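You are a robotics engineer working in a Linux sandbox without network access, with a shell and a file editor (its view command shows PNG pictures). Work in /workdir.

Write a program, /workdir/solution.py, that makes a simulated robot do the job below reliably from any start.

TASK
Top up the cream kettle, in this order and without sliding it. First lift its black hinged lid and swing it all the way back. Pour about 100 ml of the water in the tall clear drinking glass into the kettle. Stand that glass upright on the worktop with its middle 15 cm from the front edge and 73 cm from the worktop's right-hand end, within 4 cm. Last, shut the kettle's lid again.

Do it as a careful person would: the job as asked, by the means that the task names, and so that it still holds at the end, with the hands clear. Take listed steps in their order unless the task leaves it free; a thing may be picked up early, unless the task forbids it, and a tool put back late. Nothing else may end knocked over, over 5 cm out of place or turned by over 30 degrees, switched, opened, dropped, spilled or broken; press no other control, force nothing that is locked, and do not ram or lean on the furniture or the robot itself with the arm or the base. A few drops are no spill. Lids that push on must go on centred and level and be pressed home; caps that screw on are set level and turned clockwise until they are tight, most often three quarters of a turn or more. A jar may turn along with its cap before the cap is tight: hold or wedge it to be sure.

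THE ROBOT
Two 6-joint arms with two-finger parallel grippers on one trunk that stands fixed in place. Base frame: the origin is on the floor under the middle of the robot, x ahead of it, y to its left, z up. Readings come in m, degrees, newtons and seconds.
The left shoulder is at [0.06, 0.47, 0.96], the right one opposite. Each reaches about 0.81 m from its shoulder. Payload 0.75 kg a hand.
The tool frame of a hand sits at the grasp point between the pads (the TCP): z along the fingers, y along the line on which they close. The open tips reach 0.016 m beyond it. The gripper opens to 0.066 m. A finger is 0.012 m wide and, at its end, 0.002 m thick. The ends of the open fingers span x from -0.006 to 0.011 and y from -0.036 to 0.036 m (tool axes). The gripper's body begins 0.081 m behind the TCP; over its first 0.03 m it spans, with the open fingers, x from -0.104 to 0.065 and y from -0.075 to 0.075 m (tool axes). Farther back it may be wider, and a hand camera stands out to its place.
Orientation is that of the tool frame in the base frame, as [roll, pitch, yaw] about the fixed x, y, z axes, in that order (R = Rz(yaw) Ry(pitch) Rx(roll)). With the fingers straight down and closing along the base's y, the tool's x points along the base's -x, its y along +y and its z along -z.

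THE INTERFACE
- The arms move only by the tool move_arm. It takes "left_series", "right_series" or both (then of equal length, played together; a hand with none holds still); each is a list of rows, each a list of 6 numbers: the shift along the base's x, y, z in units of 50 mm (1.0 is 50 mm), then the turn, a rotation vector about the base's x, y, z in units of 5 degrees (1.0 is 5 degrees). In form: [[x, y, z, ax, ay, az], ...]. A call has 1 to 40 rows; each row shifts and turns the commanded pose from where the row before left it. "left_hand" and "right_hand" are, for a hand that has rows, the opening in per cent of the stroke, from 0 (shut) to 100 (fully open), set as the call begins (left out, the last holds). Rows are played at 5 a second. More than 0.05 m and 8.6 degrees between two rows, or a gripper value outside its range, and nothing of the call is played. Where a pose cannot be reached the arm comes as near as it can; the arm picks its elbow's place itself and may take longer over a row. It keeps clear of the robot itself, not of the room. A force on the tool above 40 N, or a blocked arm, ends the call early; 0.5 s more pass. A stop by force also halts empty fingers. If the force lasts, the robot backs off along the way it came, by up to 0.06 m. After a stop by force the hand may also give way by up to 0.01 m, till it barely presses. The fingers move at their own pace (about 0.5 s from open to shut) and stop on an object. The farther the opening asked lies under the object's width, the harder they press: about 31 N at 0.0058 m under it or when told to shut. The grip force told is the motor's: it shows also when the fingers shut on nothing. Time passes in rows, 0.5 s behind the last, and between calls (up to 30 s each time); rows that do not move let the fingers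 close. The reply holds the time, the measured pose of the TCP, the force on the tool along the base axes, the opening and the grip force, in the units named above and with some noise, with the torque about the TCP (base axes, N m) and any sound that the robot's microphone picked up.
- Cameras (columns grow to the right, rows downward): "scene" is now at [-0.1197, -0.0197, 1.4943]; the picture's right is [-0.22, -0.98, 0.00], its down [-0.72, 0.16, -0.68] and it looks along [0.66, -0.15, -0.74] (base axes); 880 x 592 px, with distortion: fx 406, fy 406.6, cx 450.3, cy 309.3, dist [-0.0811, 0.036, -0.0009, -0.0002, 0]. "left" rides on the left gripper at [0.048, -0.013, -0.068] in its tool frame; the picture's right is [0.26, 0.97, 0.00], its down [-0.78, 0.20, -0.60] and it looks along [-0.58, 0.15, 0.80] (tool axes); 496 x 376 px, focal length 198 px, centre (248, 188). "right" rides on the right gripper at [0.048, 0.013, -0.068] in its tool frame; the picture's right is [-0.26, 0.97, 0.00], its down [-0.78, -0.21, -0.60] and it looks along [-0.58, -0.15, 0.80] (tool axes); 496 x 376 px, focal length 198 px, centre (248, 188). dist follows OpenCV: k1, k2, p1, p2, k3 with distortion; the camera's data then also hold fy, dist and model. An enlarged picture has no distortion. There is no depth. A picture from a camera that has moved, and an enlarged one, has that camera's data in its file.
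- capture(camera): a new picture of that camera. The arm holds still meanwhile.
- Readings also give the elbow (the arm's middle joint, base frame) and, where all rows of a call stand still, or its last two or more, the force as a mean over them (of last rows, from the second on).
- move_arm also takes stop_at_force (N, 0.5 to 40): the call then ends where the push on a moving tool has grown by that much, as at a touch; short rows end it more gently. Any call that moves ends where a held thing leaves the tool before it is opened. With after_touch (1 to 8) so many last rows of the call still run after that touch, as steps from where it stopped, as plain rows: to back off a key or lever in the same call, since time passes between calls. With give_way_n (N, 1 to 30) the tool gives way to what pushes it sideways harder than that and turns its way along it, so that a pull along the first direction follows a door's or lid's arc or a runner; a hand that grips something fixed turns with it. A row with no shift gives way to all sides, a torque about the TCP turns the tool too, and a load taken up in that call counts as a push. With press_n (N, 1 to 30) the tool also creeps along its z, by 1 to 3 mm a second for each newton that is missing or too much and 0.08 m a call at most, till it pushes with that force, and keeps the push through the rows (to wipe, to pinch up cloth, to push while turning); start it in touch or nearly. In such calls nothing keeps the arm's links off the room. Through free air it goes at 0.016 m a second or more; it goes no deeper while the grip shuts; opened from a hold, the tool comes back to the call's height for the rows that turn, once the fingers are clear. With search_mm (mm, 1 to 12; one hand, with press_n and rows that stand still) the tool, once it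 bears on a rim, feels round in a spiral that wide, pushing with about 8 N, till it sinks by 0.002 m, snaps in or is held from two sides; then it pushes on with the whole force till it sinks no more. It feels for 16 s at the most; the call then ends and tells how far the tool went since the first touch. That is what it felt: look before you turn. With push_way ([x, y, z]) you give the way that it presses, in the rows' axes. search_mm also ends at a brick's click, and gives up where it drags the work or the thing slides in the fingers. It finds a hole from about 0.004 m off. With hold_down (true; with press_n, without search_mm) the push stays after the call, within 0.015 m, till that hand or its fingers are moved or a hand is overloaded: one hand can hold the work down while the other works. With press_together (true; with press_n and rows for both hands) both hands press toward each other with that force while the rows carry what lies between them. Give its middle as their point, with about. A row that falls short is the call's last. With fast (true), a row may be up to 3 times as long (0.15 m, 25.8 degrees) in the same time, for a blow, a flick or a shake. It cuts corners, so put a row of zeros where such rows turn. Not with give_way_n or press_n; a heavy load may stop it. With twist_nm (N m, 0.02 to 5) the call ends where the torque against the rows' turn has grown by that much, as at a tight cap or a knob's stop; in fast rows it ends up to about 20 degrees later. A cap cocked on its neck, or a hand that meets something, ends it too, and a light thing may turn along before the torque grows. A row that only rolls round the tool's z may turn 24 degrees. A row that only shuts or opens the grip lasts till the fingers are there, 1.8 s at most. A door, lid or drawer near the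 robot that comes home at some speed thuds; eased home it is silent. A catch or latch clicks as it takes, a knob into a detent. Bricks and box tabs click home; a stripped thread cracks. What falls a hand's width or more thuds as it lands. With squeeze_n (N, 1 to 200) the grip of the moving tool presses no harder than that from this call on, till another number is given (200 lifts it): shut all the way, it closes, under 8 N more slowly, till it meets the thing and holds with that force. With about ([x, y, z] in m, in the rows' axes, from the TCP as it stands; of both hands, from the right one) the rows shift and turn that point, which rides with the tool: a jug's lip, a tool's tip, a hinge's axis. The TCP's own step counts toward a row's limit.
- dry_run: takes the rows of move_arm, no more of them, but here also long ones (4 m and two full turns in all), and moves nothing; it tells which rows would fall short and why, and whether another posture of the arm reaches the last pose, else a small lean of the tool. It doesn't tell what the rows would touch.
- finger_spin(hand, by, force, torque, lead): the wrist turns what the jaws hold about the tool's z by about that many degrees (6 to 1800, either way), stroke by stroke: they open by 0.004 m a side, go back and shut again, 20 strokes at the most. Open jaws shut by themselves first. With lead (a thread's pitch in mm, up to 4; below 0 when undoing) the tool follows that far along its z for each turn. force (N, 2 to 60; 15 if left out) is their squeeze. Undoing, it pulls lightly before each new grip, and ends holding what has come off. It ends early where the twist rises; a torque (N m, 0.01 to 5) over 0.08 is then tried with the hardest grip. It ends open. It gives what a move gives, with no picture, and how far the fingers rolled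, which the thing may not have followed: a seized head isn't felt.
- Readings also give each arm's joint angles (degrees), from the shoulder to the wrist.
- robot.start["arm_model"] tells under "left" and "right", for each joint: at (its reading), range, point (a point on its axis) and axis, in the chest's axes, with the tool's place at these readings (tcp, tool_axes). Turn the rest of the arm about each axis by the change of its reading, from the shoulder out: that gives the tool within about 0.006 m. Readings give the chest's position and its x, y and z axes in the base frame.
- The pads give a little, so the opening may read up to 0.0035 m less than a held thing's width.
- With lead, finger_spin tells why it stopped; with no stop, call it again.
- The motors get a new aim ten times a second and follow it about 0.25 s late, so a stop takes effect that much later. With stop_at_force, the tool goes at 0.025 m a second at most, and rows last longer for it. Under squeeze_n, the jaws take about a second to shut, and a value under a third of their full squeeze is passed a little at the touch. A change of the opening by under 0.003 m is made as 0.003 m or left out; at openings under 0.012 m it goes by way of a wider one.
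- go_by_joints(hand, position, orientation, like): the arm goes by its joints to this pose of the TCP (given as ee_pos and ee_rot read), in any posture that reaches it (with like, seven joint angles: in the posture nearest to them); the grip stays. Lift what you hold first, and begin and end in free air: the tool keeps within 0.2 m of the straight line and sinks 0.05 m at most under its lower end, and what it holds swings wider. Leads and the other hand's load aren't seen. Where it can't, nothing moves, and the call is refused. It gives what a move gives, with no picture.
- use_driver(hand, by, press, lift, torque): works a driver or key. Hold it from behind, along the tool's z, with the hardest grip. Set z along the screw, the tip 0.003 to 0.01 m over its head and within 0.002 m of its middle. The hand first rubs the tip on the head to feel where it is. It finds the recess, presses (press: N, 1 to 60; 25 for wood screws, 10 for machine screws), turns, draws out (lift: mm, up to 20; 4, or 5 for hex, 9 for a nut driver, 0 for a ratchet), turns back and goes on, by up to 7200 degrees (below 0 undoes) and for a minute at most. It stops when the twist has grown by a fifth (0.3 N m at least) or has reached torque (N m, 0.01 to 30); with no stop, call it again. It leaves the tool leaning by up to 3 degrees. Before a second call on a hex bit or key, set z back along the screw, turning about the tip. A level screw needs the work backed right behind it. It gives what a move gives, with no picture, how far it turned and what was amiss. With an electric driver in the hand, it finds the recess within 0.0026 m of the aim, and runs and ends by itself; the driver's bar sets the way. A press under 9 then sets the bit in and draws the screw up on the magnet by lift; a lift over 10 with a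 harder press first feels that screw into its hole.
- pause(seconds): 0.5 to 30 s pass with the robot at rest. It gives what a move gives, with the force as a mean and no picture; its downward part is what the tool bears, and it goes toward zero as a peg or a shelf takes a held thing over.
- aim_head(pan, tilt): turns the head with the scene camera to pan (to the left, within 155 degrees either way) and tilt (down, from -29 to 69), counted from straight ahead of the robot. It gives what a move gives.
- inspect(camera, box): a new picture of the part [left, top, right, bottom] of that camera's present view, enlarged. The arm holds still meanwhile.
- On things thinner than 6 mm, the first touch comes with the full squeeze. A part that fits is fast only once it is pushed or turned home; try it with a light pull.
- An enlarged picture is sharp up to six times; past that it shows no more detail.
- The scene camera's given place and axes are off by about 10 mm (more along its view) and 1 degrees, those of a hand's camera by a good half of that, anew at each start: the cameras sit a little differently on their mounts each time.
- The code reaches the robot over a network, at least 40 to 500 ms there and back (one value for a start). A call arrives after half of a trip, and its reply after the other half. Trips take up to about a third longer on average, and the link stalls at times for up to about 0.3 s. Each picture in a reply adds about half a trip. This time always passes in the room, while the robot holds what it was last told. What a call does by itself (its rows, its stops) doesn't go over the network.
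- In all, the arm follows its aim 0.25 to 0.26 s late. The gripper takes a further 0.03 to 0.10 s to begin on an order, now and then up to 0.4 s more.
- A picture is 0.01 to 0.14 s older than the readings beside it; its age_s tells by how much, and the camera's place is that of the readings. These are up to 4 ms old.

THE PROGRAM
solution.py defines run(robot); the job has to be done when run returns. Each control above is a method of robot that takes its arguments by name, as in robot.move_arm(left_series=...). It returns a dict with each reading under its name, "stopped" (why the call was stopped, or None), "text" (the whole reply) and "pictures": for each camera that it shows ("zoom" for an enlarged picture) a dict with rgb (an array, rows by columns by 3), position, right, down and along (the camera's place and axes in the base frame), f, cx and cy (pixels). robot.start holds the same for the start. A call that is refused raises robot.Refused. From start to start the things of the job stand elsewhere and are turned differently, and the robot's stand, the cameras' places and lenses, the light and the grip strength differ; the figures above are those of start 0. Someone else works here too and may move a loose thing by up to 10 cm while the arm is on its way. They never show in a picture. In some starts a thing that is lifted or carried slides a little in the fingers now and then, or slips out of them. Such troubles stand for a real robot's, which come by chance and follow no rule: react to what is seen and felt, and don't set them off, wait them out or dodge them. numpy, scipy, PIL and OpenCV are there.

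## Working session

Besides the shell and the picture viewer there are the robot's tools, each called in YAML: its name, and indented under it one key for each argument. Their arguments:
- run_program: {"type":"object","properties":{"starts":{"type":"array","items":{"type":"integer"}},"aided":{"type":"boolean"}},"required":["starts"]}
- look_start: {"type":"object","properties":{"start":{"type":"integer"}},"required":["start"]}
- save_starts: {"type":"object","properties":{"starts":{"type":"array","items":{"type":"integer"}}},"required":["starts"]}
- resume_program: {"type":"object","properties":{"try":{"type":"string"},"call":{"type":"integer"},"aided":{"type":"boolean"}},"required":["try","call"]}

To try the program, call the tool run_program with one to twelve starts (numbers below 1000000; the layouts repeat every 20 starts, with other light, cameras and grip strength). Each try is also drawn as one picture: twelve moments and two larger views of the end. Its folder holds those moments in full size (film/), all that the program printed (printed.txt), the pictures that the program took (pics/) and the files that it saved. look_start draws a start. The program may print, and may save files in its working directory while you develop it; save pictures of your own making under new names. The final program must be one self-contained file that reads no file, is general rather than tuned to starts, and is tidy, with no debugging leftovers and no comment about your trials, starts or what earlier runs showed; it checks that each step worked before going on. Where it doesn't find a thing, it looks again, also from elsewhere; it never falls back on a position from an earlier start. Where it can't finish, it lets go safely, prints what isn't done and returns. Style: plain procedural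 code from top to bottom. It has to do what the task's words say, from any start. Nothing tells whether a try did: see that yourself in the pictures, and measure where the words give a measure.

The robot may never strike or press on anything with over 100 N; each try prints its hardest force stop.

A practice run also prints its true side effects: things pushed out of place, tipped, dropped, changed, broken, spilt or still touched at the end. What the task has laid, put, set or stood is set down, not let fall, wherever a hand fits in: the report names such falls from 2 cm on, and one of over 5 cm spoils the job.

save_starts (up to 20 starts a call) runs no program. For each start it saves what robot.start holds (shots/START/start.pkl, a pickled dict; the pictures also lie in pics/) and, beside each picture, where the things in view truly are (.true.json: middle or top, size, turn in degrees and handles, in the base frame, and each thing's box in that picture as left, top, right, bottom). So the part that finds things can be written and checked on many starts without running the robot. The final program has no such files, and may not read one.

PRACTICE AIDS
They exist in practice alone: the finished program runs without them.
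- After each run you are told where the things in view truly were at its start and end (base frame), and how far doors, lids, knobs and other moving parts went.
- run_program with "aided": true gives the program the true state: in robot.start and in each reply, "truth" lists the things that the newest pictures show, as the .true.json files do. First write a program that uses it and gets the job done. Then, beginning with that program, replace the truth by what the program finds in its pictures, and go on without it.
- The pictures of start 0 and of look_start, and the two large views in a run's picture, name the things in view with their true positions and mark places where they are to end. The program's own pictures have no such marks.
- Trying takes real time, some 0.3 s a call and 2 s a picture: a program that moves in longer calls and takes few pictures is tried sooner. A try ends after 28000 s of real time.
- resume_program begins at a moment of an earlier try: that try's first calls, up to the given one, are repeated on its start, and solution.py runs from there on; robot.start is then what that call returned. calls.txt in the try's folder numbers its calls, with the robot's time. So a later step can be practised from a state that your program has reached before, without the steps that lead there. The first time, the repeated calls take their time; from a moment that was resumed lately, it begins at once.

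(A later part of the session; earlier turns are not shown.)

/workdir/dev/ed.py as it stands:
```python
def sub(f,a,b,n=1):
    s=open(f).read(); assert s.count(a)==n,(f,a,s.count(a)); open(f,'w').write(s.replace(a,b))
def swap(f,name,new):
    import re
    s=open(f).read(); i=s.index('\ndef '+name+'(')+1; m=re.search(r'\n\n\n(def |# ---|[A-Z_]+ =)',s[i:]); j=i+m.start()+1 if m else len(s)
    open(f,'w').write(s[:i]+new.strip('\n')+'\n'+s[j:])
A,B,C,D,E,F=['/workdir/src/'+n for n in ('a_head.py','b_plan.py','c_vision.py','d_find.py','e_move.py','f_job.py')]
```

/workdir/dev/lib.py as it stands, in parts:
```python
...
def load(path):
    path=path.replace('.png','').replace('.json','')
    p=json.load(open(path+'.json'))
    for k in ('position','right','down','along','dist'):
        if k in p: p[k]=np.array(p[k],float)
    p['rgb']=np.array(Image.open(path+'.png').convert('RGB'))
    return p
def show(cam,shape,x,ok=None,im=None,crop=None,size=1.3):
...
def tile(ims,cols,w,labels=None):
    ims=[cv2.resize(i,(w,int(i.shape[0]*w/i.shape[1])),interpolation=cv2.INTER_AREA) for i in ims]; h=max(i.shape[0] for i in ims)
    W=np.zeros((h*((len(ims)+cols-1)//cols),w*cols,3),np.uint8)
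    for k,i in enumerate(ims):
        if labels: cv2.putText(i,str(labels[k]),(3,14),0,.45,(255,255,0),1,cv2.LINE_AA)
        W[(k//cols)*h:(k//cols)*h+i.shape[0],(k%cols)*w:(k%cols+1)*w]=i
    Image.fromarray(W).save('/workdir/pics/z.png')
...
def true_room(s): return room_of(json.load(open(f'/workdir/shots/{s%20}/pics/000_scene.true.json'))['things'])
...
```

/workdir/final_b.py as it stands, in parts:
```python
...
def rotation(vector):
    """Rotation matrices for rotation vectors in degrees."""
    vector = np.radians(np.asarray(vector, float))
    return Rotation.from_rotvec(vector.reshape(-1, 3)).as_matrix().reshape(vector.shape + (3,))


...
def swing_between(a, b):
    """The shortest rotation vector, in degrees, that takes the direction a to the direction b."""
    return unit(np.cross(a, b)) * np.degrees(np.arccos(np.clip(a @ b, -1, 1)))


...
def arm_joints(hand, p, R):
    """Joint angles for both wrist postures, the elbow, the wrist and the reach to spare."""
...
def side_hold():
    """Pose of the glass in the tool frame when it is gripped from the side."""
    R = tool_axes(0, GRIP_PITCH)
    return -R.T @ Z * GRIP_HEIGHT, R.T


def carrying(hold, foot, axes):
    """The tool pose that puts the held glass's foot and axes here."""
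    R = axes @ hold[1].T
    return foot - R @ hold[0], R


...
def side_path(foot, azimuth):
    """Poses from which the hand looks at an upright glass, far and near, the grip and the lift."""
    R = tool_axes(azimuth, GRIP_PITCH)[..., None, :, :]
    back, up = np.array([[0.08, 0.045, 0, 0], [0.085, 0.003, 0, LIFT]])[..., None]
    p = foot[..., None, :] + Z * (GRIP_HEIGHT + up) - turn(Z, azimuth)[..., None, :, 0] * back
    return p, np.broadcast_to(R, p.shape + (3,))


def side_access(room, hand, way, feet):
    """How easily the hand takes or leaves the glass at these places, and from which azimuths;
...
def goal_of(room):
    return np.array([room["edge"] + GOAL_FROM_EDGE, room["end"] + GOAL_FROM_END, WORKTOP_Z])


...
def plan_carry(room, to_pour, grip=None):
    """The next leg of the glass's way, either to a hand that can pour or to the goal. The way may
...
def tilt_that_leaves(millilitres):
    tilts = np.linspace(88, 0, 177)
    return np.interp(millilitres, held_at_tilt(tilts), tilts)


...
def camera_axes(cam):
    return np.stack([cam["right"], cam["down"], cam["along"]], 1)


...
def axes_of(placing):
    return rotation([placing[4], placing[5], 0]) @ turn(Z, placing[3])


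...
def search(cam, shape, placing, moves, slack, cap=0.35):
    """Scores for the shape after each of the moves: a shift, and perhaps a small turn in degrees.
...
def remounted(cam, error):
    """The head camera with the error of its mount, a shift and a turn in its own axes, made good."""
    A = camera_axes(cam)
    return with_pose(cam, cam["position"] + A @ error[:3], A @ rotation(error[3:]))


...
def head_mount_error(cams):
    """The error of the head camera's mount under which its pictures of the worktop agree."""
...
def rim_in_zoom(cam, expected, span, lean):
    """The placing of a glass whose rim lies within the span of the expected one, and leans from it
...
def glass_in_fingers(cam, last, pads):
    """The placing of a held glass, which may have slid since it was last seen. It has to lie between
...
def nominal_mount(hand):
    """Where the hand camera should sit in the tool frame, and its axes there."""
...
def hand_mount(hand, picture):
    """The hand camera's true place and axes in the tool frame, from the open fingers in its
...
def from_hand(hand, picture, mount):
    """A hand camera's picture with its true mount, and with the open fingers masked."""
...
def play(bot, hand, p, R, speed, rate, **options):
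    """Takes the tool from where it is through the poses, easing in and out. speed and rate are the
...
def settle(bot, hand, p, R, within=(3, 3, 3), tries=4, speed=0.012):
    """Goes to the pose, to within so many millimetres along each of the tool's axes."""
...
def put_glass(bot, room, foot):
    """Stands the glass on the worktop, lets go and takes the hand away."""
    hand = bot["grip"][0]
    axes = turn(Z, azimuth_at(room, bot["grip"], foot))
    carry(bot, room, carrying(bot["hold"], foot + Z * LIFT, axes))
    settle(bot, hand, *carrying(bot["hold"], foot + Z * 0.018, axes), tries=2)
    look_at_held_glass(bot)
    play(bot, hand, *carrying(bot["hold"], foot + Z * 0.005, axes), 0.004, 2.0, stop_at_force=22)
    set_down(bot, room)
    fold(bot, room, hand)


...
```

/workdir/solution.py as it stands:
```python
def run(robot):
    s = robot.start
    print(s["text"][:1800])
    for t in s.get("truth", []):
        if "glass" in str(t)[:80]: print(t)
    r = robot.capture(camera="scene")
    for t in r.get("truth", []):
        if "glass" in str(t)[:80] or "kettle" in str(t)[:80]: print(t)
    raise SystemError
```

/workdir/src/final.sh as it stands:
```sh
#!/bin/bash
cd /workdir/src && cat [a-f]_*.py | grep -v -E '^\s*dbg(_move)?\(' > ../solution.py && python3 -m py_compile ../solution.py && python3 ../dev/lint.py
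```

```bash
cd /workdir; cat dev/lib.py; cat src/d_find.py; python3 dev/sheet.py 3 500 runs/031_start133/pics/{075,092,099,104,127,128}_zoom.png
```

```text
import sys,json,time,glob,os,pickle
from PIL import Image
for _f in sorted(glob.glob('/workdir/src/[a-e]_*.py')): exec(compile(open(_f).read(),_f,'exec'))
np.set_printoptions(suppress=True,precision=4,linewidth=200)
def load(path):
    path=path.replace('.png','').replace('.json','')
    p=json.load(open(path+'.json'))
    for k in ('position','right','down','along','dist'):
        if k in p: p[k]=np.array(p[k],float)
    p['rgb']=np.array(Image.open(path+'.png').convert('RGB'))
    return p
def show(cam,shape,x,ok=None,im=None,crop=None,size=1.3):
    if im is None: im=np.clip(255*(cam['rgb']/255)**0.7,0,255).astype(np.uint8)
    P,uv,n,shows,line=outline(cam,shape,x)
    for k,a in enumerate(uv):
        if not shows[k] or not np.all(np.abs(a)<5000): continue
        c=(255,255,0) if ok is None else (0,0,255) if np.isnan(ok[k]) else (0,255,0) if ok[k] else (255,0,0)
        cv2.circle(im,tuple(np.round(a*16).astype(int)),int(size*16),c,-1,cv2.LINE_AA,4)
    if crop:
        c=(uv.min(0)+uv.max(0))/2; h=(uv.max(0)-uv.min(0)).max()*crop/2
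        im=cv2.warpAffine(im,np.array([[200/h,0,200-c[0]*200/h],[0,200/h,200-c[1]*200/h]]),(400,400))
    return im
def tile(ims,cols,w,labels=None):
    ims=[cv2.resize(i,(w,int(i.shape[0]*w/i.shape[1])),interpolation=cv2.INTER_AREA) for i in ims]; h=max(i.shape[0] for i in ims)
    W=np.zeros((h*((len(ims)+cols-1)//cols),w*cols,3),np.uint8)
    for k,i in enumerate(ims):
        if labels: cv2.putText(i,str(labels[k]),(3,14),0,.45,(255,255,0),1,cv2.LINE_AA)
        W[(k//cols)*h:(k//cols)*h+i.shape[0],(k%cols)*w:(k%cols+1)*w]=i
    Image.fromarray(W).save('/workdir/pics/z.png')
def room_of(T):
    g=lambda n:[t for t in T if t['name']==n][0]
    top=g('deep worktop')['top']
    return dict(kettle=np.r_[g('kettle lid')['centre'][:2],.91]-.004*turn(Z,g('kettle')['yaw'])[:,0],yaw=g('kettle')['yaw'],glass=np.r_[g('tall glass')['centre'][:2],.91],edge=top[0]-.38,end=top[1]-.7,lid=0,troubles=0)
def true_room(s): return room_of(json.load(open(f'/workdir/shots/{s%20}/pics/000_scene.true.json'))['things'])
def dbg(*a,pic=None): print('   ',*[round(float(v),2) if isinstance(v,(float,np.floating)) else v for v in a])


# ---------------------------------------------------------------- finding things in pictures

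def remounted(cam, error):
    """The head camera with the error of its mount, a shift and a turn in its own axes, made good."""
    A = camera_axes(cam)
    return with_pose(cam, cam["position"] + A @ error[:3], A @ rotation(error[3:]))


def top_view(cam, xs, ys, channels=(0, 1, 2)):
    """The picture as seen from straight above the worktop; rows go along x, columns along y."""
    return sample(shades(cam, 0.6, channels), project(cam, grid(xs, ys, [WORKTOP_Z]).reshape(len(xs), len(ys), 3)))


def worktop_corner(cam):
    """The front edge, a dark band between the orange cupboards and the top, and the right end."""
    xs, ys = np.arange(0.1, 0.55, 0.002), np.arange(-0.3, 0.2, 0.005)
    light = np.ma.median(np.ma.masked_invalid(top_view(cam, xs, ys)), 1)
    orange = np.ma.median(np.ma.masked_invalid(top_view(cam, xs, ys, [0]) - top_view(cam, xs, ys, [2])), 1)
    band = (light[20:] - light[16:-4] + light[:-20] - light[4:-16] + 3 * (orange[:-20] - orange[20:])).filled(0)
    k = band.argmax() + 10
    k += (light[k + 2:k + 22] - light[k:k + 20]).argmax() + 1
    edge = xs[k] - 0.015
    xs, ys = edge + np.arange(0.03, 0.25, 0.004), np.arange(-0.85, -0.3, 0.002)
    light = np.ma.median(np.ma.masked_invalid(top_view(cam, xs, ys)), 0)
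    orange = np.ma.median(np.ma.masked_invalid(top_view(cam, xs, ys, [0]) - top_view(cam, xs, ys, [2])), 0)
    step = (light[6:] - light[:-6] + 2 * (orange[6:] - orange[:-6])).filled(0)
    return (edge, ys[step.argmax() + 3]) if band.max() > 0.4 and step.max() > 0.15 else None


def head_mount_error(cams):
    """The error of the head camera's mount under which its pictures of the worktop agree."""
    xs, ys = np.arange(0.3, 0.7, 0.002), np.arange(-0.55, 0.6, 0.002)
    tops = [top_view(cam, xs, ys) for cam in cams]
    grain = [np.uint8(np.clip(128 + 500 * np.nan_to_num(v - cv2.GaussianBlur(v, (0, 0), 4)), 0, 255)) for v in tops]
    matches = []
    for i in range(len(cams)):
        both = cv2.erode(np.uint8(np.isfinite(tops[i] + tops[i - 1])), np.ones((41, 41)), borderValue=0)
        here = cv2.goodFeaturesToTrack(grain[i], 400, 0.002, 10, mask=both)
        if here is not None:
            there, tracked, _ = cv2.calcOpticalFlowPyrLK(grain[i], grain[i - 1], here, None)
            matches.append([(cam, (np.c_[[xs[0], ys[0]] + 0.002 * px[:, 0, ::-1], np.full(len(px), WORKTOP_Z)]
                                   - cam["position"])[tracked[:, 0] > 0] @ camera_axes(cam))
                            for cam, px in ((cams[i], here), (cams[i - 1], there))])

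    def misses(error, slack):
        out = [error / spread]
        for (first, a), (second, b) in matches:
            first, second = remounted(first, error), remounted(second, error)
            ray = a @ camera_axes(first).T
            seen = (first["position"] + ray * (WORKTOP_Z - first["position"][2]) / ray[:, 2:]
                    - second["position"]) @ camera_axes(second)
            out.append((seen[:, :2] / seen[:, 2:] - b[:, :2] / b[:, 2:]).ravel() * second["f"] / slack)
        return np.concatenate(out)

    error, spread = np.zeros(6), np.array([0.01, 0.01, 0.015, 1, 1, 1])
    for slack in (3, 1, 0.4, 0.25):
        error = least_squares(misses, error, loss="cauchy", x_scale=spread, args=(slack,)).x
    return error


def likely_places(cam, room, shape, height, step, count):
    """The best few places on the worktop for a round shape at this height, best first."""
    shifts = grid(np.arange(0.02, 0.4, step), np.arange(-0.06, 0.06, step), [0])
    middles = [np.array([room["edge"], y, WORKTOP_Z + height]) for y in room["end"] + np.arange(0.06, 1.0, 0.12)]
    scores = np.concatenate([search(cam, shape, np.r_[m, 0, 0, 0, 0], shifts, step) for m in middles])
    places = np.concatenate([m + shifts for m in middles])
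    found = []
    for _ in range(count):
        found.append(places[scores.argmax()])
        scores[np.linalg.norm(places - found[-1], axis=1) < 0.04] = -np.inf
    return found


def kettle_in_zoom(cam, top):
    """The kettle's placing near this place of its mouth, and the share of its outline that shows."""
    x = np.r_[top, 0, 0, 0, 0]
    x = fit(cam, jug_shape, x, x, [0.02, 0.02, 0.004, 10, 0.4, 0.4, 1], (0.012, 0.006, 0.003))[0]
    yaws = np.arange(-180, 180, 4)
    scores = np.array([[search(cam, fittings_shape, np.r_[x[:3], yaw, x[4:6], lid], np.zeros((1, 3)), 0.004)[0]
                        for yaw in yaws] for lid in (0, LID_OPEN)]).max(0)
    peaks = [k for k in np.argsort(-scores) if scores[k] >= np.roll(scores, 3 - k)[:7].max()]
    fits = [fit(cam, kettle_shape, np.r_[x[:3], yaw, x[4:6], lid], np.r_[top, yaw, 0, 0, lid],
                [0.02, 0.02, 0.004, 10, 0.4, 0.4, 8 if lid else 0.01], (0.012, 0.008, 0.005, 0.003, 0.002))
            for yaw in yaws[peaks[:3]] for lid in (0, LID_OPEN)]
    x, borne_out = max(fits, key=lambda f: np.nansum(f[1] - 0.5))
    return x, share(borne_out)


def around(cam, place, span, step, distances):
    """Shifts within the span across the line of sight to this place, at these distances along it."""
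    ahead = unit(place - cam["position"])
    across = unit(np.cross(ahead, Z))
    sideways = np.arange(-span, span + 1e-6, step)
    return grid(sideways, sideways, distances) @ [across, np.cross(ahead, across), ahead]


def without_arms(cam, balls):
    """The enlarged picture with an arm masked: all that is black near its balls, and its grey forearm."""
    light = cv2.GaussianBlur(cam["rgb"].mean(2).astype(np.float32), (0, 0), 2)
    near, forearm = np.zeros((2, *light.shape), np.uint8)
    for middle, radius in balls:
        if (middle - cam["position"]) @ cam["along"] > 0.1:
            centre, scale = [int(v) for v in project(cam, middle)], pixels_per_metre(cam, middle[None])
            cv2.circle(near, centre, int((radius + 0.02) * scale), 1, -1)
            if radius >= FOREARM_R:
                cv2.circle(forearm, centre, int(radius * scale), 1, -1)
    dark = near * (light < 0.5 * np.percentile(light, 70))
    dark = cv2.dilate(cv2.erode(dark, np.ones((11, 11))), np.ones((23, 23)))
    return {**cam, "mask": dark + forearm > 0, "shades": {}}


def rim_in_zoom(cam, expected, span, lean):
    """The placing of a glass whose rim lies within the span of the expected one, and leans from it
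    by about so many degrees; and the share of the rim that shows. The picture says little of its distance."""
    shifts = around(cam, expected[:3], span, 0.001, [0])
    x = shifted(expected, shifts[search(cam, rim_shape, expected, shifts, 0.001).argmax()])
    x, borne_out = fit(cam, rim_shape, x, x, [0.0015] * 3 + [1, lean, lean, 1], (0.003, 0.002, 0.0015, 0.001))
    return x, share(borne_out)


def water_in_zoom(cam, x, lean, depths):
    """How far below the rim of the upright glass x the water lies, and the share of its edge that shows."""
    across = unit(np.cross(x[:3] - cam["position"], Z))
    down = -axes_of(x)[:, 2]
    shifts = grid(np.linspace(-0.002, 0.002, 9) * lean, np.arange(*depths, 0.001)) @ [across, down]
    x = np.r_[x[:6], 0]
    x[6] = shifts[search(cam, water_shape, x, shifts, 0.001, 0.2).argmax()] @ down
    x, borne_out = fit(cam, glass_shape, x, x, [0.003] * 3 + [1, lean, lean, 0.05], (0.004, 0.003, 0.002, 0.001))
    return x, share(np.split(borne_out, 2)[1])


def rings_shown(borne_out):
    return sum(share(ring) for ring in np.split(borne_out, 2))


def glass_from_hand(cam, expected, span, lean):
    """Fits a glass whose water level is known to a hand camera's picture. Either ring is sought
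    first, and then the glass is swayed about that ring till the other one fits too."""
    shifts = around(cam, expected[:3], span, 0.0015, np.linspace(-span, span, 11))
    leanings = [shifted(expected, np.r_[0, 0, 0, tip]) for tip in grid(*[[-1.3 * lean, 0, 1.3 * lean]] * 2)]
    sways = grid(np.linspace(-span, span, 7) / 2, *[np.linspace(-2.4, 2.4, 21) * lean] * 2, [0])
    nearer, tips = sways[:, :1], sways[:, 1:]
    spread, fits = [span] * 3 + [1, lean, lean], []
    for ring, below in ((rim_shape, 0), (water_shape, expected[6])):
        scores = np.array([search(cam, ring, x, shifts, 0.0015, 0.25) for x in leanings])
        k, i = np.unravel_index(scores.argmax(), scores.shape)
        x = fit(cam, ring, shifted(leanings[k], shifts[i]), expected, spread + [1e-4], (0.003, 0.002))[0]
        middle = x[:3] - axes_of(x)[:, 2] * below
        x = np.r_[middle + axes_of(expected)[:, 2] * below, expected[3:]]
        moves = np.c_[nearer * unit(middle - cam["position"]) + np.cross(np.radians(tips), x[:3] - middle), tips]
        scores = search(cam, glass_shape, x, moves, 0.0015, 0.25) - (tips ** 2).sum(1) / lean ** 2 / 2
        x = shifted(x, moves[scores.argmax()])
        fits.append(fit(cam, glass_shape, x, expected, spread + [0.002], (0.004, 0.003, 0.002, 0.001)))
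    return max(fits, key=lambda f: rings_shown(f[1]))


def glass_in_fingers(cam, last, pads):
    """The placing of a held glass, which may have slid since it was last seen. It has to lie between
    the pads, and the farther it seems to have gone, the better the picture has to bear that out."""
    guesses = ((0, 0.003, 0.5), (0.004, 0.006, 1.5), (0.016, 0.009, 2), (0.032, 0.012, 3), (0.056, 0.015, 4))
    fits = []
    for slide, span, lean in guesses:
        x, borne_out = glass_from_hand(cam, shifted(last, -axes_of(last)[:, 2] * slide), span, lean)
        doubt, least = (14, 10) if np.linalg.norm((x - last)[:3]) > 0.01 else (4 * bool(slide), 5)
        if not slide or np.linalg.norm(np.cross(pads - x[:3], axes_of(x)[:, 2])) < 0.009:
            fits.append((support(borne_out) - doubt, x if support(borne_out) > least else last))
        if fits[0][0] > 12:
            break
    dbg('supports', [round(float(f[0])) for f in fits])
    return max(fits, key=lambda f: f[0])[1]


def nominal_mount(hand):
    """Where the hand camera should sit in the tool frame, and its axes there."""
    side = INWARD[hand]
    right = unit([-0.2588 * side, 0.9659, 0])
    along = unit([-0.5760, -0.1543 * side, 0.8027])
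    along = unit(along - right * (along @ right))
    return np.array([0.0475, 0.0131 * side, -0.0678]), np.stack([right, np.cross(along, right), along], 1)


def hand_mount(hand, picture):
    """The hand camera's true place and axes in the tool frame, from the open fingers in its
    picture, and the share of their edges that bears this out."""
    place, axes = nominal_mount(hand)
    cam = with_pose({**picture, "shades": {}}, place, axes)
    expected = np.r_[place * [1, 0, 1], 0, 0, 0, 0]
    shifts = grid(*[np.arange(-0.024, 0.0241, 0.002)] * 3)
    x = shifted(expected, shifts[search(cam, finger_shape, expected, shifts, 0.002, 0.6).argmax()])
    x, borne_out = fit(cam, finger_shape, x, expected, [0.005] * 3 + [0.4] * 4, (0.004, 0.002, 0.001))
    return expected[:3] + axes_of(x).T @ (place - x[:3]), axes_of(x).T @ axes, share(borne_out)


def from_hand(hand, picture, mount):
    """A hand camera's picture with its true mount, and with the open fingers masked."""
    place, axes = nominal_mount(hand)
    R = camera_axes(picture) @ axes.T
    tcp = picture["position"] - R @ place
    cam = with_pose(picture, tcp + R @ mount[0], R @ mount[1])
    finger = np.array([[.0115, .0347, .018], [-.002, .032, .018], [-.025, .037, -.05], [-.02, .09, -.05],
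                       [.03, .07, -.045], [.021, .048, -.02]])
    mask = np.zeros(picture["rgb"].shape[:2], np.uint8)
    for s in (1, -1):
        cv2.fillPoly(mask, [np.int32(project(cam, tcp + finger * [1, s, 1] @ R.T))], 1)
    return {**cam, "mask": mask > 0, "shades": {}}


def kettle_from_hand(cam, expected, last):
    """The kettle's placing as a hand camera sees it, and the share of its outline that shows.
    It is sought near where it last seemed to be, and all round the expected placing."""
    shifts, fits = grid(*[np.arange(-0.044, 0.0441, 0.004)] * 3), []
    leanings = [shifted(expected, np.r_[0, 0, 0, tip]) for tip in [np.zeros(3), *grid(*[[-3, 3]] * 3)]]
    for x in [last] + [shifted(x, shifts[search(cam, kettle_shape, x, shifts, 0.004).argmax()]) for x in leanings]:
        for size in (1, 0.5):
            moves = DICE.normal(size=(2000, 6)) * np.repeat([0.003, 2], 3) * size
            x = shifted(x, moves[search(cam, kettle_shape, x, moves, 0.003 * size).argmax()])
        fits.append(fit(cam, kettle_shape, x, expected, [0.02] * 3 + [3.5] * 3 + [0.01], (0.008, 0.005, 0.003, 0.002)))
    x, borne_out = max(fits, key=lambda f: support(f[1]))
    return x, share(borne_out)
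```

View /workdir/pics/z.png

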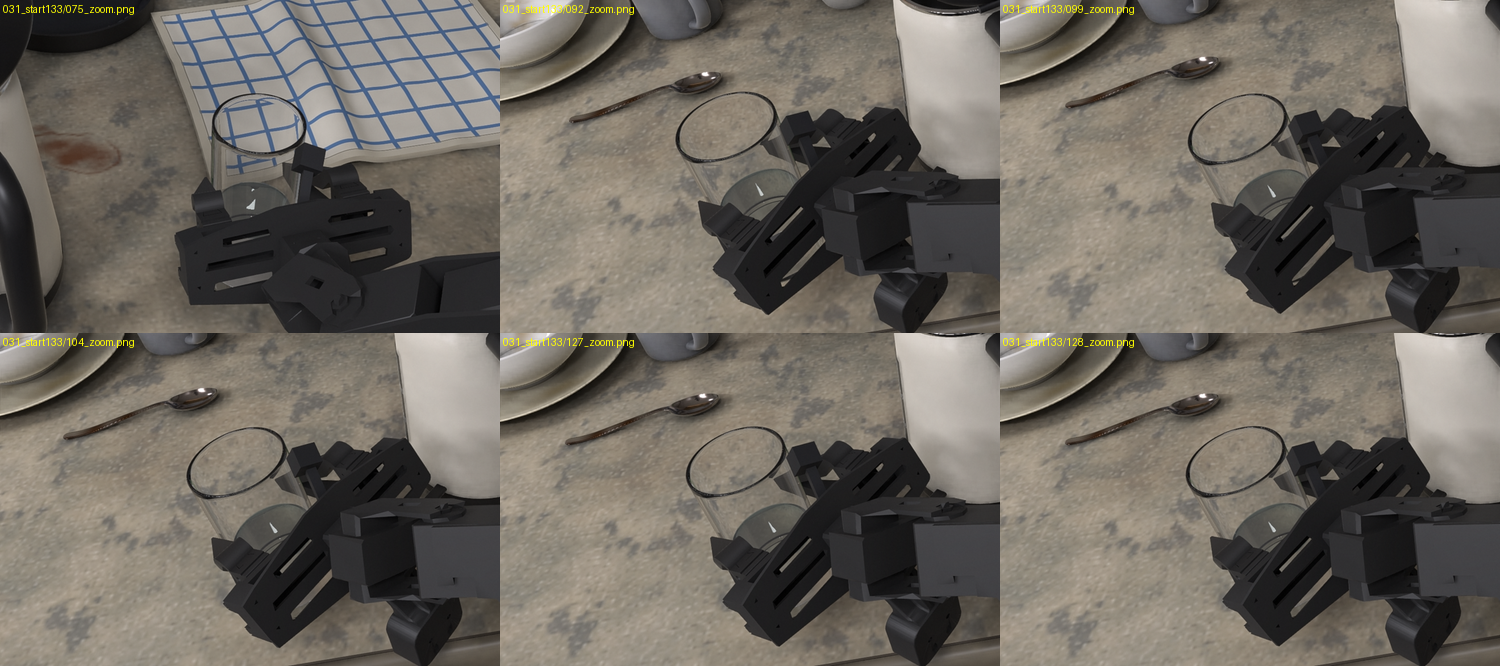

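```bash
cd /workdir; grep -hE "held|down|near|STEP" runs/032_start133/log.txt | cut -c1-170; cat > dev/p3.py <<'EOF'
import glob,re,numpy as np
np.set_printoptions(suppress=True,precision=1,linewidth=200)
rows=[]
for f in sorted(glob.glob('runs/02[2-5]*/log.txt')+glob.glob('runs/032*/log.txt')):
    acc=None;slid=False;downs=[]
    L=open(f).read().splitlines()
    for i,l in enumerate(L):
        if 'glass grip' in l: acc=np.zeros(3);first=True;slid=False;downs=[];n=0
        if acc is None: continue
        if 'TROUBLE' in l: slid=True
        m=re.search(r'in fingers \w+ \S+ \S+ \[([^\]]*)\]',l)
        if m and np.abs(np.array(m[1].split(),float)[:3]).max()>8 and not first: slid=True
        m=re.search(r' held \w+ (?:(\S+) )?\[([^\]]*)\] \[([^\]]*)\] (\S+)',l)
        if m:
            if first: first=False; continue
            if float(m[4])>(0.55 if not m[1] or float(m[1])<.03 else .7): acc=acc+np.array(m[2].split(),float); n+=1
        m=re.search(r'\] down (\S+) (\S+)',l)
        if m:
            downs.append((float(m[1]),float(m[2])))
            if not any('] down' in x for x in L[i+1:i+3]):
                if not slid: rows.append((f[5:17],acc.copy(),downs[-1][1]*1000,len(downs),n))
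                acc=None
for r in rows: 
    if abs(r[2])>5 or abs(r[1][2])>7: print(r)
e=np.array([r[2] for r in rows]); dz=np.array([r[1][2] for r in rows])
print(len(e),'with',e.mean(),e.std(),'without',(e-dz).mean(),(e-dz).std(),'dz',dz.mean(),dz.std())
for k in (0,.25,.5,.75,1): print(k,(e-k*dz).std(),np.abs(e-k*dz).max())
EOF
python3 dev/p3.py
```

```text
[10] STEP poured 0.0 lid 0 to goal [ 0.0207 -0.3674  0.    ]
[43] STEP poured 0.104 lid 81 to goal [ 0.0207 -0.3674  0.    ]
[56] d14 held right 0.025 [ 1.0008 -1.0747  0.    ] [-0.002  -0.0114] 1.0
[70] d21 held right 0.025 [1.125  3.1354 2.7262] [ 1.4888 -1.3881] 0.936
[72] d22 held right 0.025 [ 0.1884 -0.492  -0.194 ] [ 0.3082 -0.0928] 0.936
[73] near [ 0.0004 -0.0011  0.0026] [0.8, 9.6, -1.9]
[74] down 0.004 -0.001 [0.1, -5.1, -0.1]
[81] STEP poured 1.053 lid 81 to goal [-0.0773 -0.0028  0.    ]
[93] d29 held left 0.025 [ 0.2187 -0.7102 -0.    ] [ 0.0013 -0.0004] 1.0
[101] d33 held left 0.025 [-2.214  -3.5676 -7.1387] [ 0.3857 -0.1024] 0.562
[113] d39 held left 0.025 [2.6817 2.3824 4.4296] [0.5549 0.0412] 1.0
[115] d40 held left 0.025 [0.3889 0.2001 0.5476] [ 0.3489 -0.3161] 1.0
[116] near [-0.001  -0.0005  0.0054] [3.3, 1.5, 3.3]
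[117] down 0.008 -0.002 [-1.5, 0.7, -2.8]
[124] STEP poured 115.233 lid 81 to goal [-0.0021 -0.0056  0.    ]
[134] STEP poured 114.962 lid 0 to goal [-0.0019 -0.0055  0.    ]Traceback (most recent call last):
  File "/workdir/dev/p3.py", line 19, in <module>
    downs.append((float(m[1]),float(m[2])))
                  ~~~~~^^^^^^
ValueError: could not convert string to float: '['
```

```bash
cd /workdir; cat > dev/w133.py <<'EOF'
exec(open('/workdir/dev/lib.py').read())
D='runs/031_start133/pics/'
L=lambda n:{**load(D+n),'shades':{}}
head=head_mount_error([L(n) for n in('002_scene','004_scene','006_scene')]); print(head)
def tcp(pic):
    place,axes=nominal_mount('right'); R=camera_axes(pic)@axes.T
    return pic['position']-R@place,R
mount=hand_mount('right',L('000_right')); print(mount[2])
z=remounted(L('075_zoom'),head); x,s=rim_in_zoom(z,np.r_[.413,-.167,1.06,0,0,0,0],.025,.1); sight=x[:3]-z['position']; rim=x[:3]+sight*(1.06-x[2])/sight[2]; print('standing rim',rim,s)
p,R=tcp(L('074_right')); hold=R.T@(rim-p); up=R.T@Z; print('hold',hold)
ims=[]
for a,b in (('091','092'),('098','099'),('103','104'),('126','127')):
    p,R=tcp(L(a+'_right')); e=np.r_[p+R@hold,0,swing_between(Z,R@up)[:2],0]
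    z=remounted(L(b+'_zoom'),head); x,s=rim_in_zoom(z,e,.025,2); sight=x[:3]-z['position']
    print(a,'expected',e,'seen',x,s)
    ims.append(show(z,rim_shape,x))
last=None
for a in ('074','079','082','084','086','089','091','096','098','101','126'):
    pic=L(a+'_right'); p,R=tcp(pic); cam=from_hand('right',pic,mount)
    if last is None: f,ax=side_hold()
    foot,axes=p+R@f,R@ax
    last=np.r_[foot+axes[:,2]*GLASS_H,0,swing_between(Z,axes[:,2])[:2],float(sys.argv[1])]
    x=glass_in_fingers(cam,last,p); print(a,(x-last)*[1000,1000,1000,1,1,1,1000])
    if (np.abs(x-last)[:6]>[.003]*3+[2]*3).any():
        sw=rotation(swing_between(axes_of(last)[:,2],axes_of(x)[:,2])); f,ax=R.T@(x[:3]+sw@(foot-last[:3])-p),R.T@sw@axes
    if a in('089','091','096','126'): ims.append(show(cam,glass_shape,x))
tile(ims,4,400)
EOF
grep -E "\] d[0-9]+ glass \[|in fingers" runs/032_start133/log.txt | cut -c1-200 | head -14
```

```text
[10] d02 glass [ 0.4117 -0.1674  1.0604 -0.0001 -0.0873 -0.2084  0.0819] 1.0 0.917 142.569
[43] d09 glass [ 0.4117 -0.1674  1.0604 -0.0002 -0.0825 -0.2216  0.0819] 1.0 0.917 142.465
[55] d13 in fingers right 0 0 [-1.7859 -0.7729  3.6201 -0.0002 -0.0025  0.0135 -0.8265] 0.059
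[59] d15 in fingers right 0 0 [ 0.3854 -0.0955 -0.7823 -0.0001 -0.0233 -0.0229 -0.2738] 0.059
[61] d16 in fingers right 0 0 [-0.4826  0.5429 -1.2015 -0.0002 -0.014   0.031  -1.3728] 0.059
[63] d17 in fingers right 0 0 [-0.9477 -0.2477  1.3667 -0.     -0.0261  0.0006 -0.9931] 0.059
[65] d18 in fingers right 0 0 [-0.8532 -1.0669  1.556   0.0001 -0.008  -0.0606 -0.4293] 0.059
[67] d19 in fingers right 0 0 [-0.6394 -0.6548  1.7723 -0.0001  0.001  -0.0113 -0.3467] 0.059
[69] d20 in fingers right 0 0 [-0.847  -0.3018 -1.834  -0.0002  0.1412 -0.1289 -2.174 ] 0.059
[81] d24 glass [ 0.3137  0.1972  1.0596 -0.0001  0.0962 -0.1719  0.0823] 0.958 0.917 141.516
[92] d28 in fingers left 0 0 [-1.4597 -2.0625 -0.7     0.0002  0.1714  0.0346  0.1972] 0.061
[96] d30 in fingers left 0 0 [-0.381  -1.6544 -0.1615  0.0002  0.0724 -0.0142 -0.3445] 0.061
[98] d31 in fingers left 0 0 [-1.3697 -0.6966  0.8162 -0.      0.0245  0.1678  0.1615] 0.061
[100] d32 in fingers left 0 0 [-0.5487 -2.1909 -1.0536 -0.0007 -0.1437 -0.1038 -0.6325] 0.061
```

```bash
cd /workdir; python3 dev/w133.py 0.082
```

```text
[ 0.0087 -0.0028 -0.0114 -0.3628  0.3454  0.3618]
1.0
standing rim [ 0.4112 -0.1714  1.06  ] 1.0
hold [ 0.0565 -0.0088 -0.0291]
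091 expected [ 0.3183  0.204   1.0852  0.     -0.459  -0.069   0.    ] seen [ 0.3197  0.2081  1.0887 -0.0001  1.2979 -0.8943  0.    ] 0.9583333333333334
098 expected [ 0.3187  0.2016  1.0672  0.     -2.1153  1.2197  0.    ] seen [ 0.3203  0.2051  1.0705 -0.0002 -0.1017 -0.1452  0.    ] 0.9583333333333334
103 expected [ 0.3176  0.2016  1.0665  0.     -3.2236  1.9344  0.    ] seen [ 0.3192  0.2052  1.0697  0.0002 -1.1904  0.7238  0.    ] 0.9583333333333334
126 expected [ 0.3183  0.2009  1.0718  0.     -2.9132  1.8354  0.    ] seen [ 0.3196  0.2046  1.075   0.001  -1.3495  1.3045  0.    ] 1.0
    supports [7, 21, -9]
074 [-3.3929 -1.22    4.4491  0.0006  0.7145 -0.1484 -0.0979]
    supports [19]
079 [ 0.1071 -0.15   -0.0897  0.      0.048  -0.023   0.0661]
    supports [28]
082 [-0.5521  0.042  -1.5432 -0.0003 -0.0729 -0.0715 -1.6194]
    supports [25]
084 [-0.7724  0.4337  0.15   -0.0006  0.0398  0.0051 -0.3913]
    supports [22]
086 [-0.5662 -0.0228 -0.0256 -0.0001 -0.0586 -0.0459 -0.4205]
    supports [26]
089 [-0.6597  0.0952 -0.0602 -0.0001 -0.0046 -0.0617 -0.1526]
    supports [21]
091 [-0.5503 -0.2358 -0.6995  0.      0.1229 -0.0415 -0.4816]
    supports [23]
096 [-0.6063 -0.7355 -0.0081  0.0001  0.0683 -0.0489 -0.8444]
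    supports [24]
098 [-0.7933 -0.7078 -0.2689 -0.0001  0.0838 -0.076  -0.9674]
    supports [23]
101 [-0.7746 -0.7935 -0.2124 -0.0002  0.1147 -0.0645 -0.8457]
    supports [24]
126 [-0.664  -0.916  -0.3152 -0.0001  0.0445 -0.0618 -0.9364]
```

View /workdir/pics/z.png

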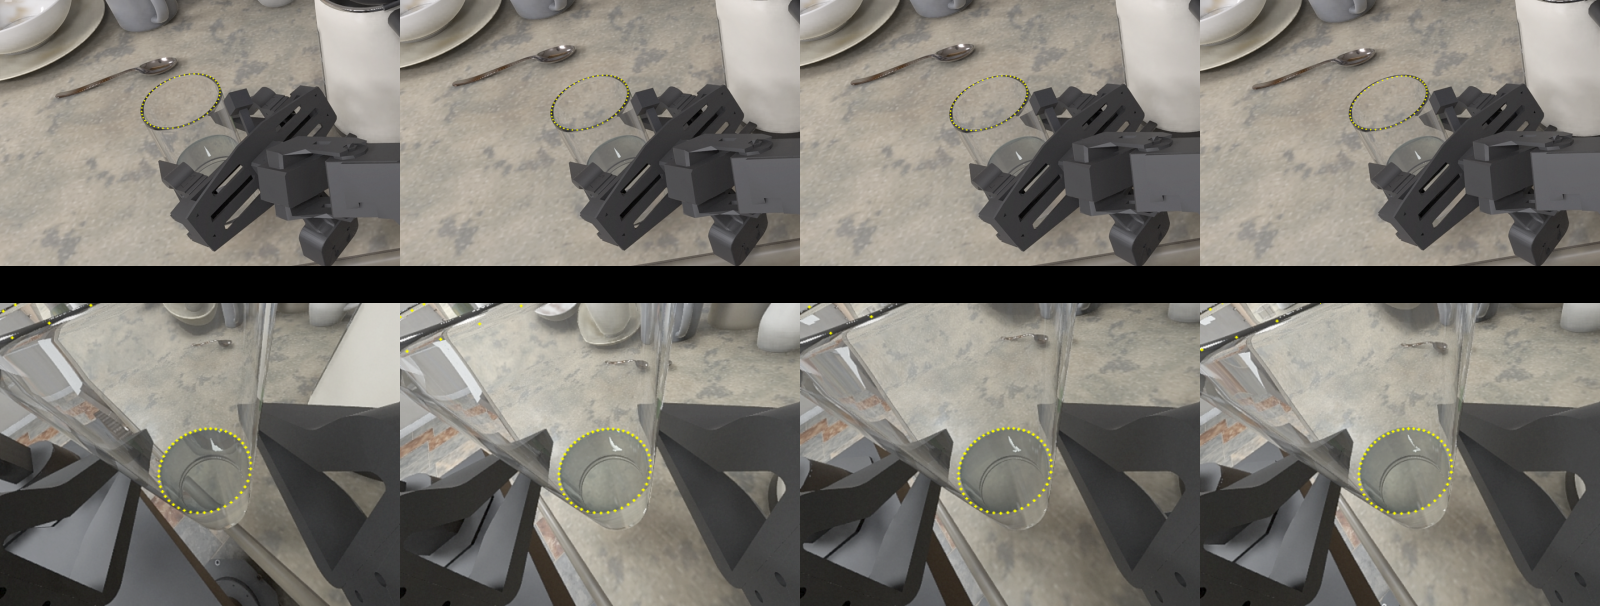

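resume_program:
  try: "031_start133"
  call: 75
  aided: true

```text
start 133: the program crashed; ended at 127 s after 1 calls; force stops 0; side effects: shelf highball glass is still touched; picture: runs/035_start133/film.png
truly, at the start (base frame, m): kettle lid middle [0.451, 0.044, 1.109], turned to -0.0 degrees (shut 0.0, open 82.0); tall glass middle [0.413, -0.167, 0.985], turned 175.0 degrees; kettle middle [0.425, 0.033, 1.008], turned -156.0 degrees; deep worktop top [0.62, 0.17, 0.91], turned -90.0 degrees; dirty teaspoon middle [0.55, 0.39, 0.917], turned -78.0 degrees; dirty cereal bowl middle [0.652, 0.532, 0.95], turned -90.0 degrees; kettle switch middle [0.364, 0.112, 0.932], turned to -0.0 degrees (shut 0.0, open 14.0); dirty side plate middle [0.655, 0.535, 0.92], turned -50.0 degrees; dirty mug middle [0.665, 0.375, 0.957], turned -140.0 degrees; cutlery drawer middle [0.443, 0.584, 0.748], slid to 0.0 (shut 0.0, open 0.4); dish towel middle [0.645, -0.322, 0.914], its own corners [[0.511, -0.16, 0.913], [0.521, -0.494, 0.913], [0.779, -0.483, 0.913], [0.767, -0.149, 0.914]], 99% lying open
truly, at the end (base frame, m): kettle lid middle [0.404, 0.025, 1.166], turned to 82.0 degrees (shut 0.0, open 82.0); tall glass middle [0.318, 0.205, 0.988], turned -137.0 degrees; kettle middle [0.423, 0.034, 1.008], turned -156.0 degrees; deep worktop top [0.62, 0.17, 0.91], turned -90.0 degrees; kettle switch middle [0.362, 0.113, 0.932], turned to 0.0 degrees (shut 0.0, open 14.0); dirty teaspoon middle [0.55, 0.39, 0.917], turned -78.0 degrees; milk jug middle [0.685, 0.195, 0.96], turned -110.0 degrees; dirty mug middle [0.665, 0.375, 0.957], turned -140.0 degrees; tea drawer middle [0.44, -0.111, 0.747], slid to 0.0 (shut 0.0, open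 0.4); dirty cereal bowl middle [0.652, 0.532, 0.95], turned -90.0 degrees
truly, parts that move: kettle lid turns from 0 (shut) to 82 (open) degrees: -0 at the start, -0 to 82 on the way, 82 at the end; kettle switch turns from 0 (shut) to 14 (open) degrees: -0 at the start, -0 to -0 on the way, 0 at the end; cutlery drawer slides from 0 (shut) to 400 (open) mm: 0 at the start, 0 to 0 on the way, 0 at the end; tea drawer slides from 0 (shut) to 400 (open) mm: 0 at the start, 0 to 0 on the way, 0 at the end
clock: 126.9
left_ee_pos: [0.4011, 0.4867, 1.3104]
left_ee_rot: [-97.9, -5.6, -83.3]
left_ft_force: [-0.6, 0.1, 0.0]
left_ft_torque: [-0.09, -0.01, -0.03]
left_gripper_width: 0.066
left_grasp_force: 0.0
left_joint angles: [1.5, -37.9, 0.0, 107.6, -15.2, 29.0, 110.0]
left_elbow: [-0.0768, 0.474, 1.233]
right_ee_pos: [0.3292, 0.2003, 0.9951]
right_ee_rot: [-179.6, -68.6, 51.8]
right_ft_force: [6.1, 27.4, -8.4]
right_ft_torque: [-0.17, 0.05, -0.3]
right_gripper_width: 0.0592
right_grasp_force: 24.7
right_joint angles: [73.5, 44.5, 0.0, 57.9, -63.4, 22.1, -110.3]
right_elbow: [0.132, -0.2282, 1.1322]
right joints allow a turn about the tool's z of: [280.0, -60.0]
chest position: [-0.0002, -0.0001, 0.9601]
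chest axes: [[1.0, 0.0, 0.0], [0.0, 1.0, 0.0], [0.0, 0.0, 1.0]]
head pan, tilt: [-9.9, 37.9]
{'name': 'tall glass', 'centre': [0.318, 0.205, 0.988], 'size': [0.064, 0.062, 0.15], 'yaw': -137.0, 'tilt': 1, 'foot_top_z': [0.913, 1.064]}
{'name': 'kettle lid', 'centre': [0.404, 0.025, 1.166], 'handles': [[0.384, 0.017, 1.186]], 'moves': 'turns', 'axis': [0.4, -0.92, 0.0], 'pivot': [0.396, 0.022, 1.109], 'now': 82.0, 'shut_open': [0.0, 82.0]}
{'name': 'tall glass', 'centre': [0.318, 0.205, 0.988], 'size': [0.064, 0.062, 0.15], 'yaw': -137.0, 'tilt': 1, 'foot_top_z': [0.913, 1.064]}
{'name': 'kettle', 'centre': [0.423, 0.034, 1.008], 'size': [0.219, 0.156, 0.196], 'yaw': -156.0, 'tilt': 0, 'foot_top_z': [0.91, 1.106], 'handles': [[0.338, -0.004, 1.023]]}
{'name': 'kettle switch', 'centre': [0.362, 0.113, 0.932], 'handles': [[0.358, 0.116, 0.936]], 'moves': 'turns', 'axis': [-0.59, -0.81, 0.0], 'pivot': [0.394, 0.09, 0.932], 'now': 0.0, 'shut_open': [0.0, 14.0]}
Traceback (most recent call last):
  File "solution.py", line 9, in run
    raise SystemError
SystemError
```

resume_program:
  try: "031_start135"
  call: 106
  aided: true

```text
start 135: the program crashed; ended at 188 s after 1 calls; force stops 1, the hardest at 40 N; side effects: shelf highball glass is still touched; picture: runs/036_start135/film.png
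truly, at the start (base frame, m): kettle lid middle [0.529, -0.014, 1.109], turned to -0.0 degrees (shut 0.0, open 82.0); tall glass middle [0.431, -0.24, 0.985], turned -126.0 degrees; kettle middle [0.522, 0.013, 1.008], turned 104.0 degrees; deep worktop top [0.72, 0.17, 0.91], turned -90.0 degrees; dirty teaspoon middle [0.65, 0.39, 0.917], turned -78.0 degrees
truly, at the end (base frame, m): kettle lid middle [0.517, 0.034, 1.166], turned to 81.9 degrees (shut 0.0, open 82.0); tall glass middle [0.414, -0.128, 0.996], turned -110.0 degrees; kettle middle [0.524, 0.014, 1.008], turned 106.0 degrees; deep worktop top [0.72, 0.17, 0.91], turned -90.0 degrees; kettle switch middle [0.61, 0.064, 0.932], turned to 0.0 degrees (shut 0.0, open 14.0); tea drawer middle [0.54, -0.111, 0.747], slid to 0.0 (shut 0.0, open 0.4); dish towel middle [0.745, -0.322, 0.914], its own corners [[0.611, -0.16, 0.913], [0.621, -0.494, 0.913], [0.879, -0.483, 0.913], [0.867, -0.149, 0.914]], 99% lying open; tea mug middle [0.765, 0.04, 0.957], turned 140.0 degrees
truly, parts that move: kettle lid turns from 0 (shut) to 82 (open) degrees: -0 at the start, -0 to 81.9 on the way, 81.9 at the end; kettle switch turns from 0 (shut) to 14 (open) degrees: -0 at the start, -0 to -0 on the way, 0 at the end; tea drawer slides from 0 (shut) to 400 (open) mm: 0 at the start, 0 to 0 on the way, 0 at the end
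clock: 188.1
left_ee_pos: [0.4017, -0.131, 1.0129]
left_ee_rot: [174.7, -66.5, -28.0]
left_ft_force: [-9.3, 23.2, -3.0]
left_ft_torque: [0.17, -0.05, 0.23]
left_gripper_width: 0.0608
left_grasp_force: 33.3
left_joint angles: [69.2, 40.4, 0.0, 60.7, -65.3, 36.0, -101.5]
left_elbow: [0.145, 0.246, 1.15]
right_ee_pos: [0.2769, -0.2773, 1.3903]
right_ee_rot: [77.3, -38.5, 165.1]
right_ft_force: [0.3, 1.8, 0.7]
right_ft_torque: [-0.12, 0.0, -0.05]
right_gripper_width: 0.066
right_grasp_force: 0.0
right_joint angles: [4.7, -37.1, 0.0, 103.3, 88.4, 60.9, 60.9]
right_elbow: [-0.0731, -0.4811, 1.2349]
left joints allow a turn about the tool's z of: [70.0, -270.0]
chest position: [-0.0, 0.0, 0.96]
chest axes: [[1.0, 0.0, -0.0001], [0.0, 1.0, 0.0], [0.0001, 0.0, 1.0]]
head pan, tilt: [-10.1, 38.1]
stops so far: 1, the hardest at 40 N
stopped in row 5 (left hand): the force on the tool passed its limit at 40 N (the readings are from after the stop); the commanded pose is now the measured one
{'name': 'tall glass', 'centre': [0.414, -0.127, 0.998], 'size': [0.064, 0.062, 0.15], 'yaw': -109.0, 'tilt': 2, 'foot_top_z': [0.922, 1.074]}
{'name': 'kettle lid', 'centre': [0.517, 0.034, 1.166], 'handles': [[0.512, 0.055, 1.186]], 'moves': 'turns', 'axis': [-0.96, -0.28, 0.0], 'pivot': [0.515, 0.043, 1.109], 'now': 81.9, 'shut_open': [0.0, 82.0]}
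{'name': 'tall glass', 'centre': [0.414, -0.128, 0.996], 'size': [0.064, 0.062, 0.15], 'yaw': -110.0, 'tilt': 2, 'foot_top_z': [0.92, 1.073]}
{'name': 'kettle', 'centre': [0.524, 0.014, 1.008], 'size': [0.219, 0.156, 0.196], 'yaw': 106.0, 'tilt': 0, 'foot_top_z': [0.91, 1.106], 'handles': [[0.497, 0.103, 1.023]]}
{'name': 'kettle switch', 'centre': [0.61, 0.064, 0.932], 'handles': [[0.613, 0.068, 0.936]], 'moves': 'turns', 'axis': [-0.72, 0.69, 0.0], 'pivot': [0.583, 0.036, 0.932], 'now': 0.0, 'shut_open': [0.0, 14.0]}
Traceback (most recent call last):
  File "solution.py", line 9, in run
    raise SystemError
SystemError
```

```bash
cd /workdir; cp final_b.py solution.py; for r in 025 028 031; do echo -n "$r: "; cat runs/${r}_start*/printed.txt | grep -oE "Done: [0-9]+" | awk '{printf "%s ",$2; s+=$2;n++} END{print " mean",s/n}'; done
cat > dev/w140.py <<'EOF'
exec(open('/workdir/dev/lib.py').read())
def dbg(*a,pic=None): pass
if len(sys.argv)>1: exec(open(sys.argv[1]).read())
print([ (v,round(float(tilt_that_leaves(v-5)-tilt_that_leaves(v+5)),2)) for v in (30,50,80,120,160)])
def sp(room,grip,foot):
    sc,az=(part[grip[2],0] for part in side_access(room,*grip[:2],foot[None]))
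    p,R=side_path(foot,az); return int(1000*arm_joints(grip[0],p,R)[3].min())
for s in range(20):
    room=true_room(s); room.update(lid=82,eye=np.array([-.12,-.02,1.494]),stood=room['glass']); to_pour=True; out=[]
    for _ in range(5):
        if not to_pour and np.linalg.norm(room['glass']-goal_of(room))<.02: break
        grip,foot=plan_carry(room,to_pour)
        place=plan_carry(room,False,grip)[1] if foot is None else foot
        out.append(f"{grip[0][0]}{grip[1]:+d}{grip[2]} {sp(room,grip,room['glass'])} {'POUR ' if foot is None else ''}-> {(place-[room['edge'],room['end'],0])[:2].round(2)} {sp(room,grip,place)}")
        if foot is None: to_pour=False
        room.update(glass=place,stood=place)
    print(s,' | '.join(out),flush=True)
EOF
time python3 dev/w140.py
```

```text
025: 104 99 110 113 106 102 92 104  mean 103.75
028: 105 113 108 104 105 88 107 87 88 109 92 96  mean 100.167
031: 108 97 102 117 107 115 94 108 104 112 92 110  mean 105.5
[(30, 1.43), (50, 1.25), (80, 1.11), (120, 1.04), (160, 1.07)]
0 r+11 256 POUR -> [0.05 0.77] 46 | l+10 289 -> [0.15 0.73] 213
1 r-10 333 -> [0.08 0.65] 121 | l+10 233 POUR -> [0.15 0.73] 245
2 r+11 301 POUR -> [0.12 0.35] 280 | l-10 51 -> [0.15 0.73] 272
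3 r+10 281 POUR -> [0.12 0.21] 284 | r-10 284 -> [0.08 0.71] 57 | l+10 217 -> [0.15 0.73] 178
4 r+11 285 POUR -> [0.12 0.33] 289 | r-10 289 -> [0.08 0.65] 61 | l+10 268 -> [0.15 0.73] 272
5 r-10 291 -> [0.09 0.67] 74 | l+10 210 POUR -> [0.15 0.73] 213
6 r+11 217 POUR -> [0.17 0.31] 213 | r-10 213 -> [0.09 0.67] 49 | l+10 179 -> [0.15 0.73] 178
7 r+10 310 POUR -> [0.14 0.29] 309 | r-10 309 -> [0.08 0.71] 52 | l+10 273 -> [0.15 0.73] 245
8 r+11 269 POUR -> [0.18 0.29] 273 | r-10 273 -> [0.15 0.73] 39
9 r+11 350 POUR -> [0.09 0.27] 352 | r-10 330 -> [0.15 0.73] 52
10 r+10 321 POUR -> [0.05 0.33] 312 | l-10 44 -> [0.15 0.73] 272
11 r-10 290 -> [0.05 0.67] 68 | l+11 286 POUR -> [0.15 0.73] 272
12 r+11 225 POUR -> [0.19 0.23] 219 | r-10 219 -> [0.08 0.63] 91 | l+10 165 -> [0.15 0.73] 178
13 r-10 241 -> [0.08 0.73] 48 | l+10 305 POUR -> [0.15 0.73] 272
14 r+11 286 POUR -> [0.08 0.35] 276 | l-10 47 -> [0.15 0.73] 240
15 r+10 265 POUR -> [0.08 0.39] 223 | l-10 48 -> [0.15 0.73] 203
16 r-10 206 -> [0.08 0.71] 57 | l+10 217 POUR -> [0.15 0.73] 178
17 r+10 229 POUR -> [0.05 0.43] 242 | l-10 49 -> [0.15 0.73] 178
18 r+11 283 POUR -> [0.05 0.35] 304 | l-10 49 -> [0.15 0.73] 272
19 r-10 266 POUR -> [0.05 0.71] 53 | l+10 230 -> [0.15 0.73] 178
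real	1m5.330s
user	1m2.899s
sys	0m2.467s
```

```bash
cd /workdir; python3 - <<'EOF'
exec(open('dev/ed.py').read())
sub(F,'''    """Stands the glass on the worktop, lets go and takes the hand away."""''','''    """Stands the glass on the worktop, lets go and takes the hand away. A stop on the way down does
    not break this off, since set_down feels for the worktop from wherever the hand has got to."""''')
sub(F,'''    settle(bot, hand, *carrying(bot["hold"], foot + Z * 0.018, axes), tries=2)
''','''    play(bot, hand, *carrying(bot["hold"], foot + Z * 0.02, axes), 0.008, 4.0)
''')
EOF
bash src/final.sh; diff final_b.py solution.py; cp solution.py final_c.py
```

```text
unused top-level: set()
unused in glass_shape {'eye'}
unused in finger_shape {'eye'}
1575 lines; long: []
False False
1453c1453,1454
<     """Stands the glass on the worktop, lets go and takes the hand away."""
---
>     """Stands the glass on the worktop, lets go and takes the hand away. A stop on the way down does
>     not break this off, since set_down feels for the worktop from wherever the hand has got to."""
1457c1458
<     settle(bot, hand, *carrying(bot["hold"], foot + Z * 0.018, axes), tries=2)
---
>     play(bot, hand, *carrying(bot["hold"], foot + Z * 0.02, axes), 0.008, 4.0)
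```

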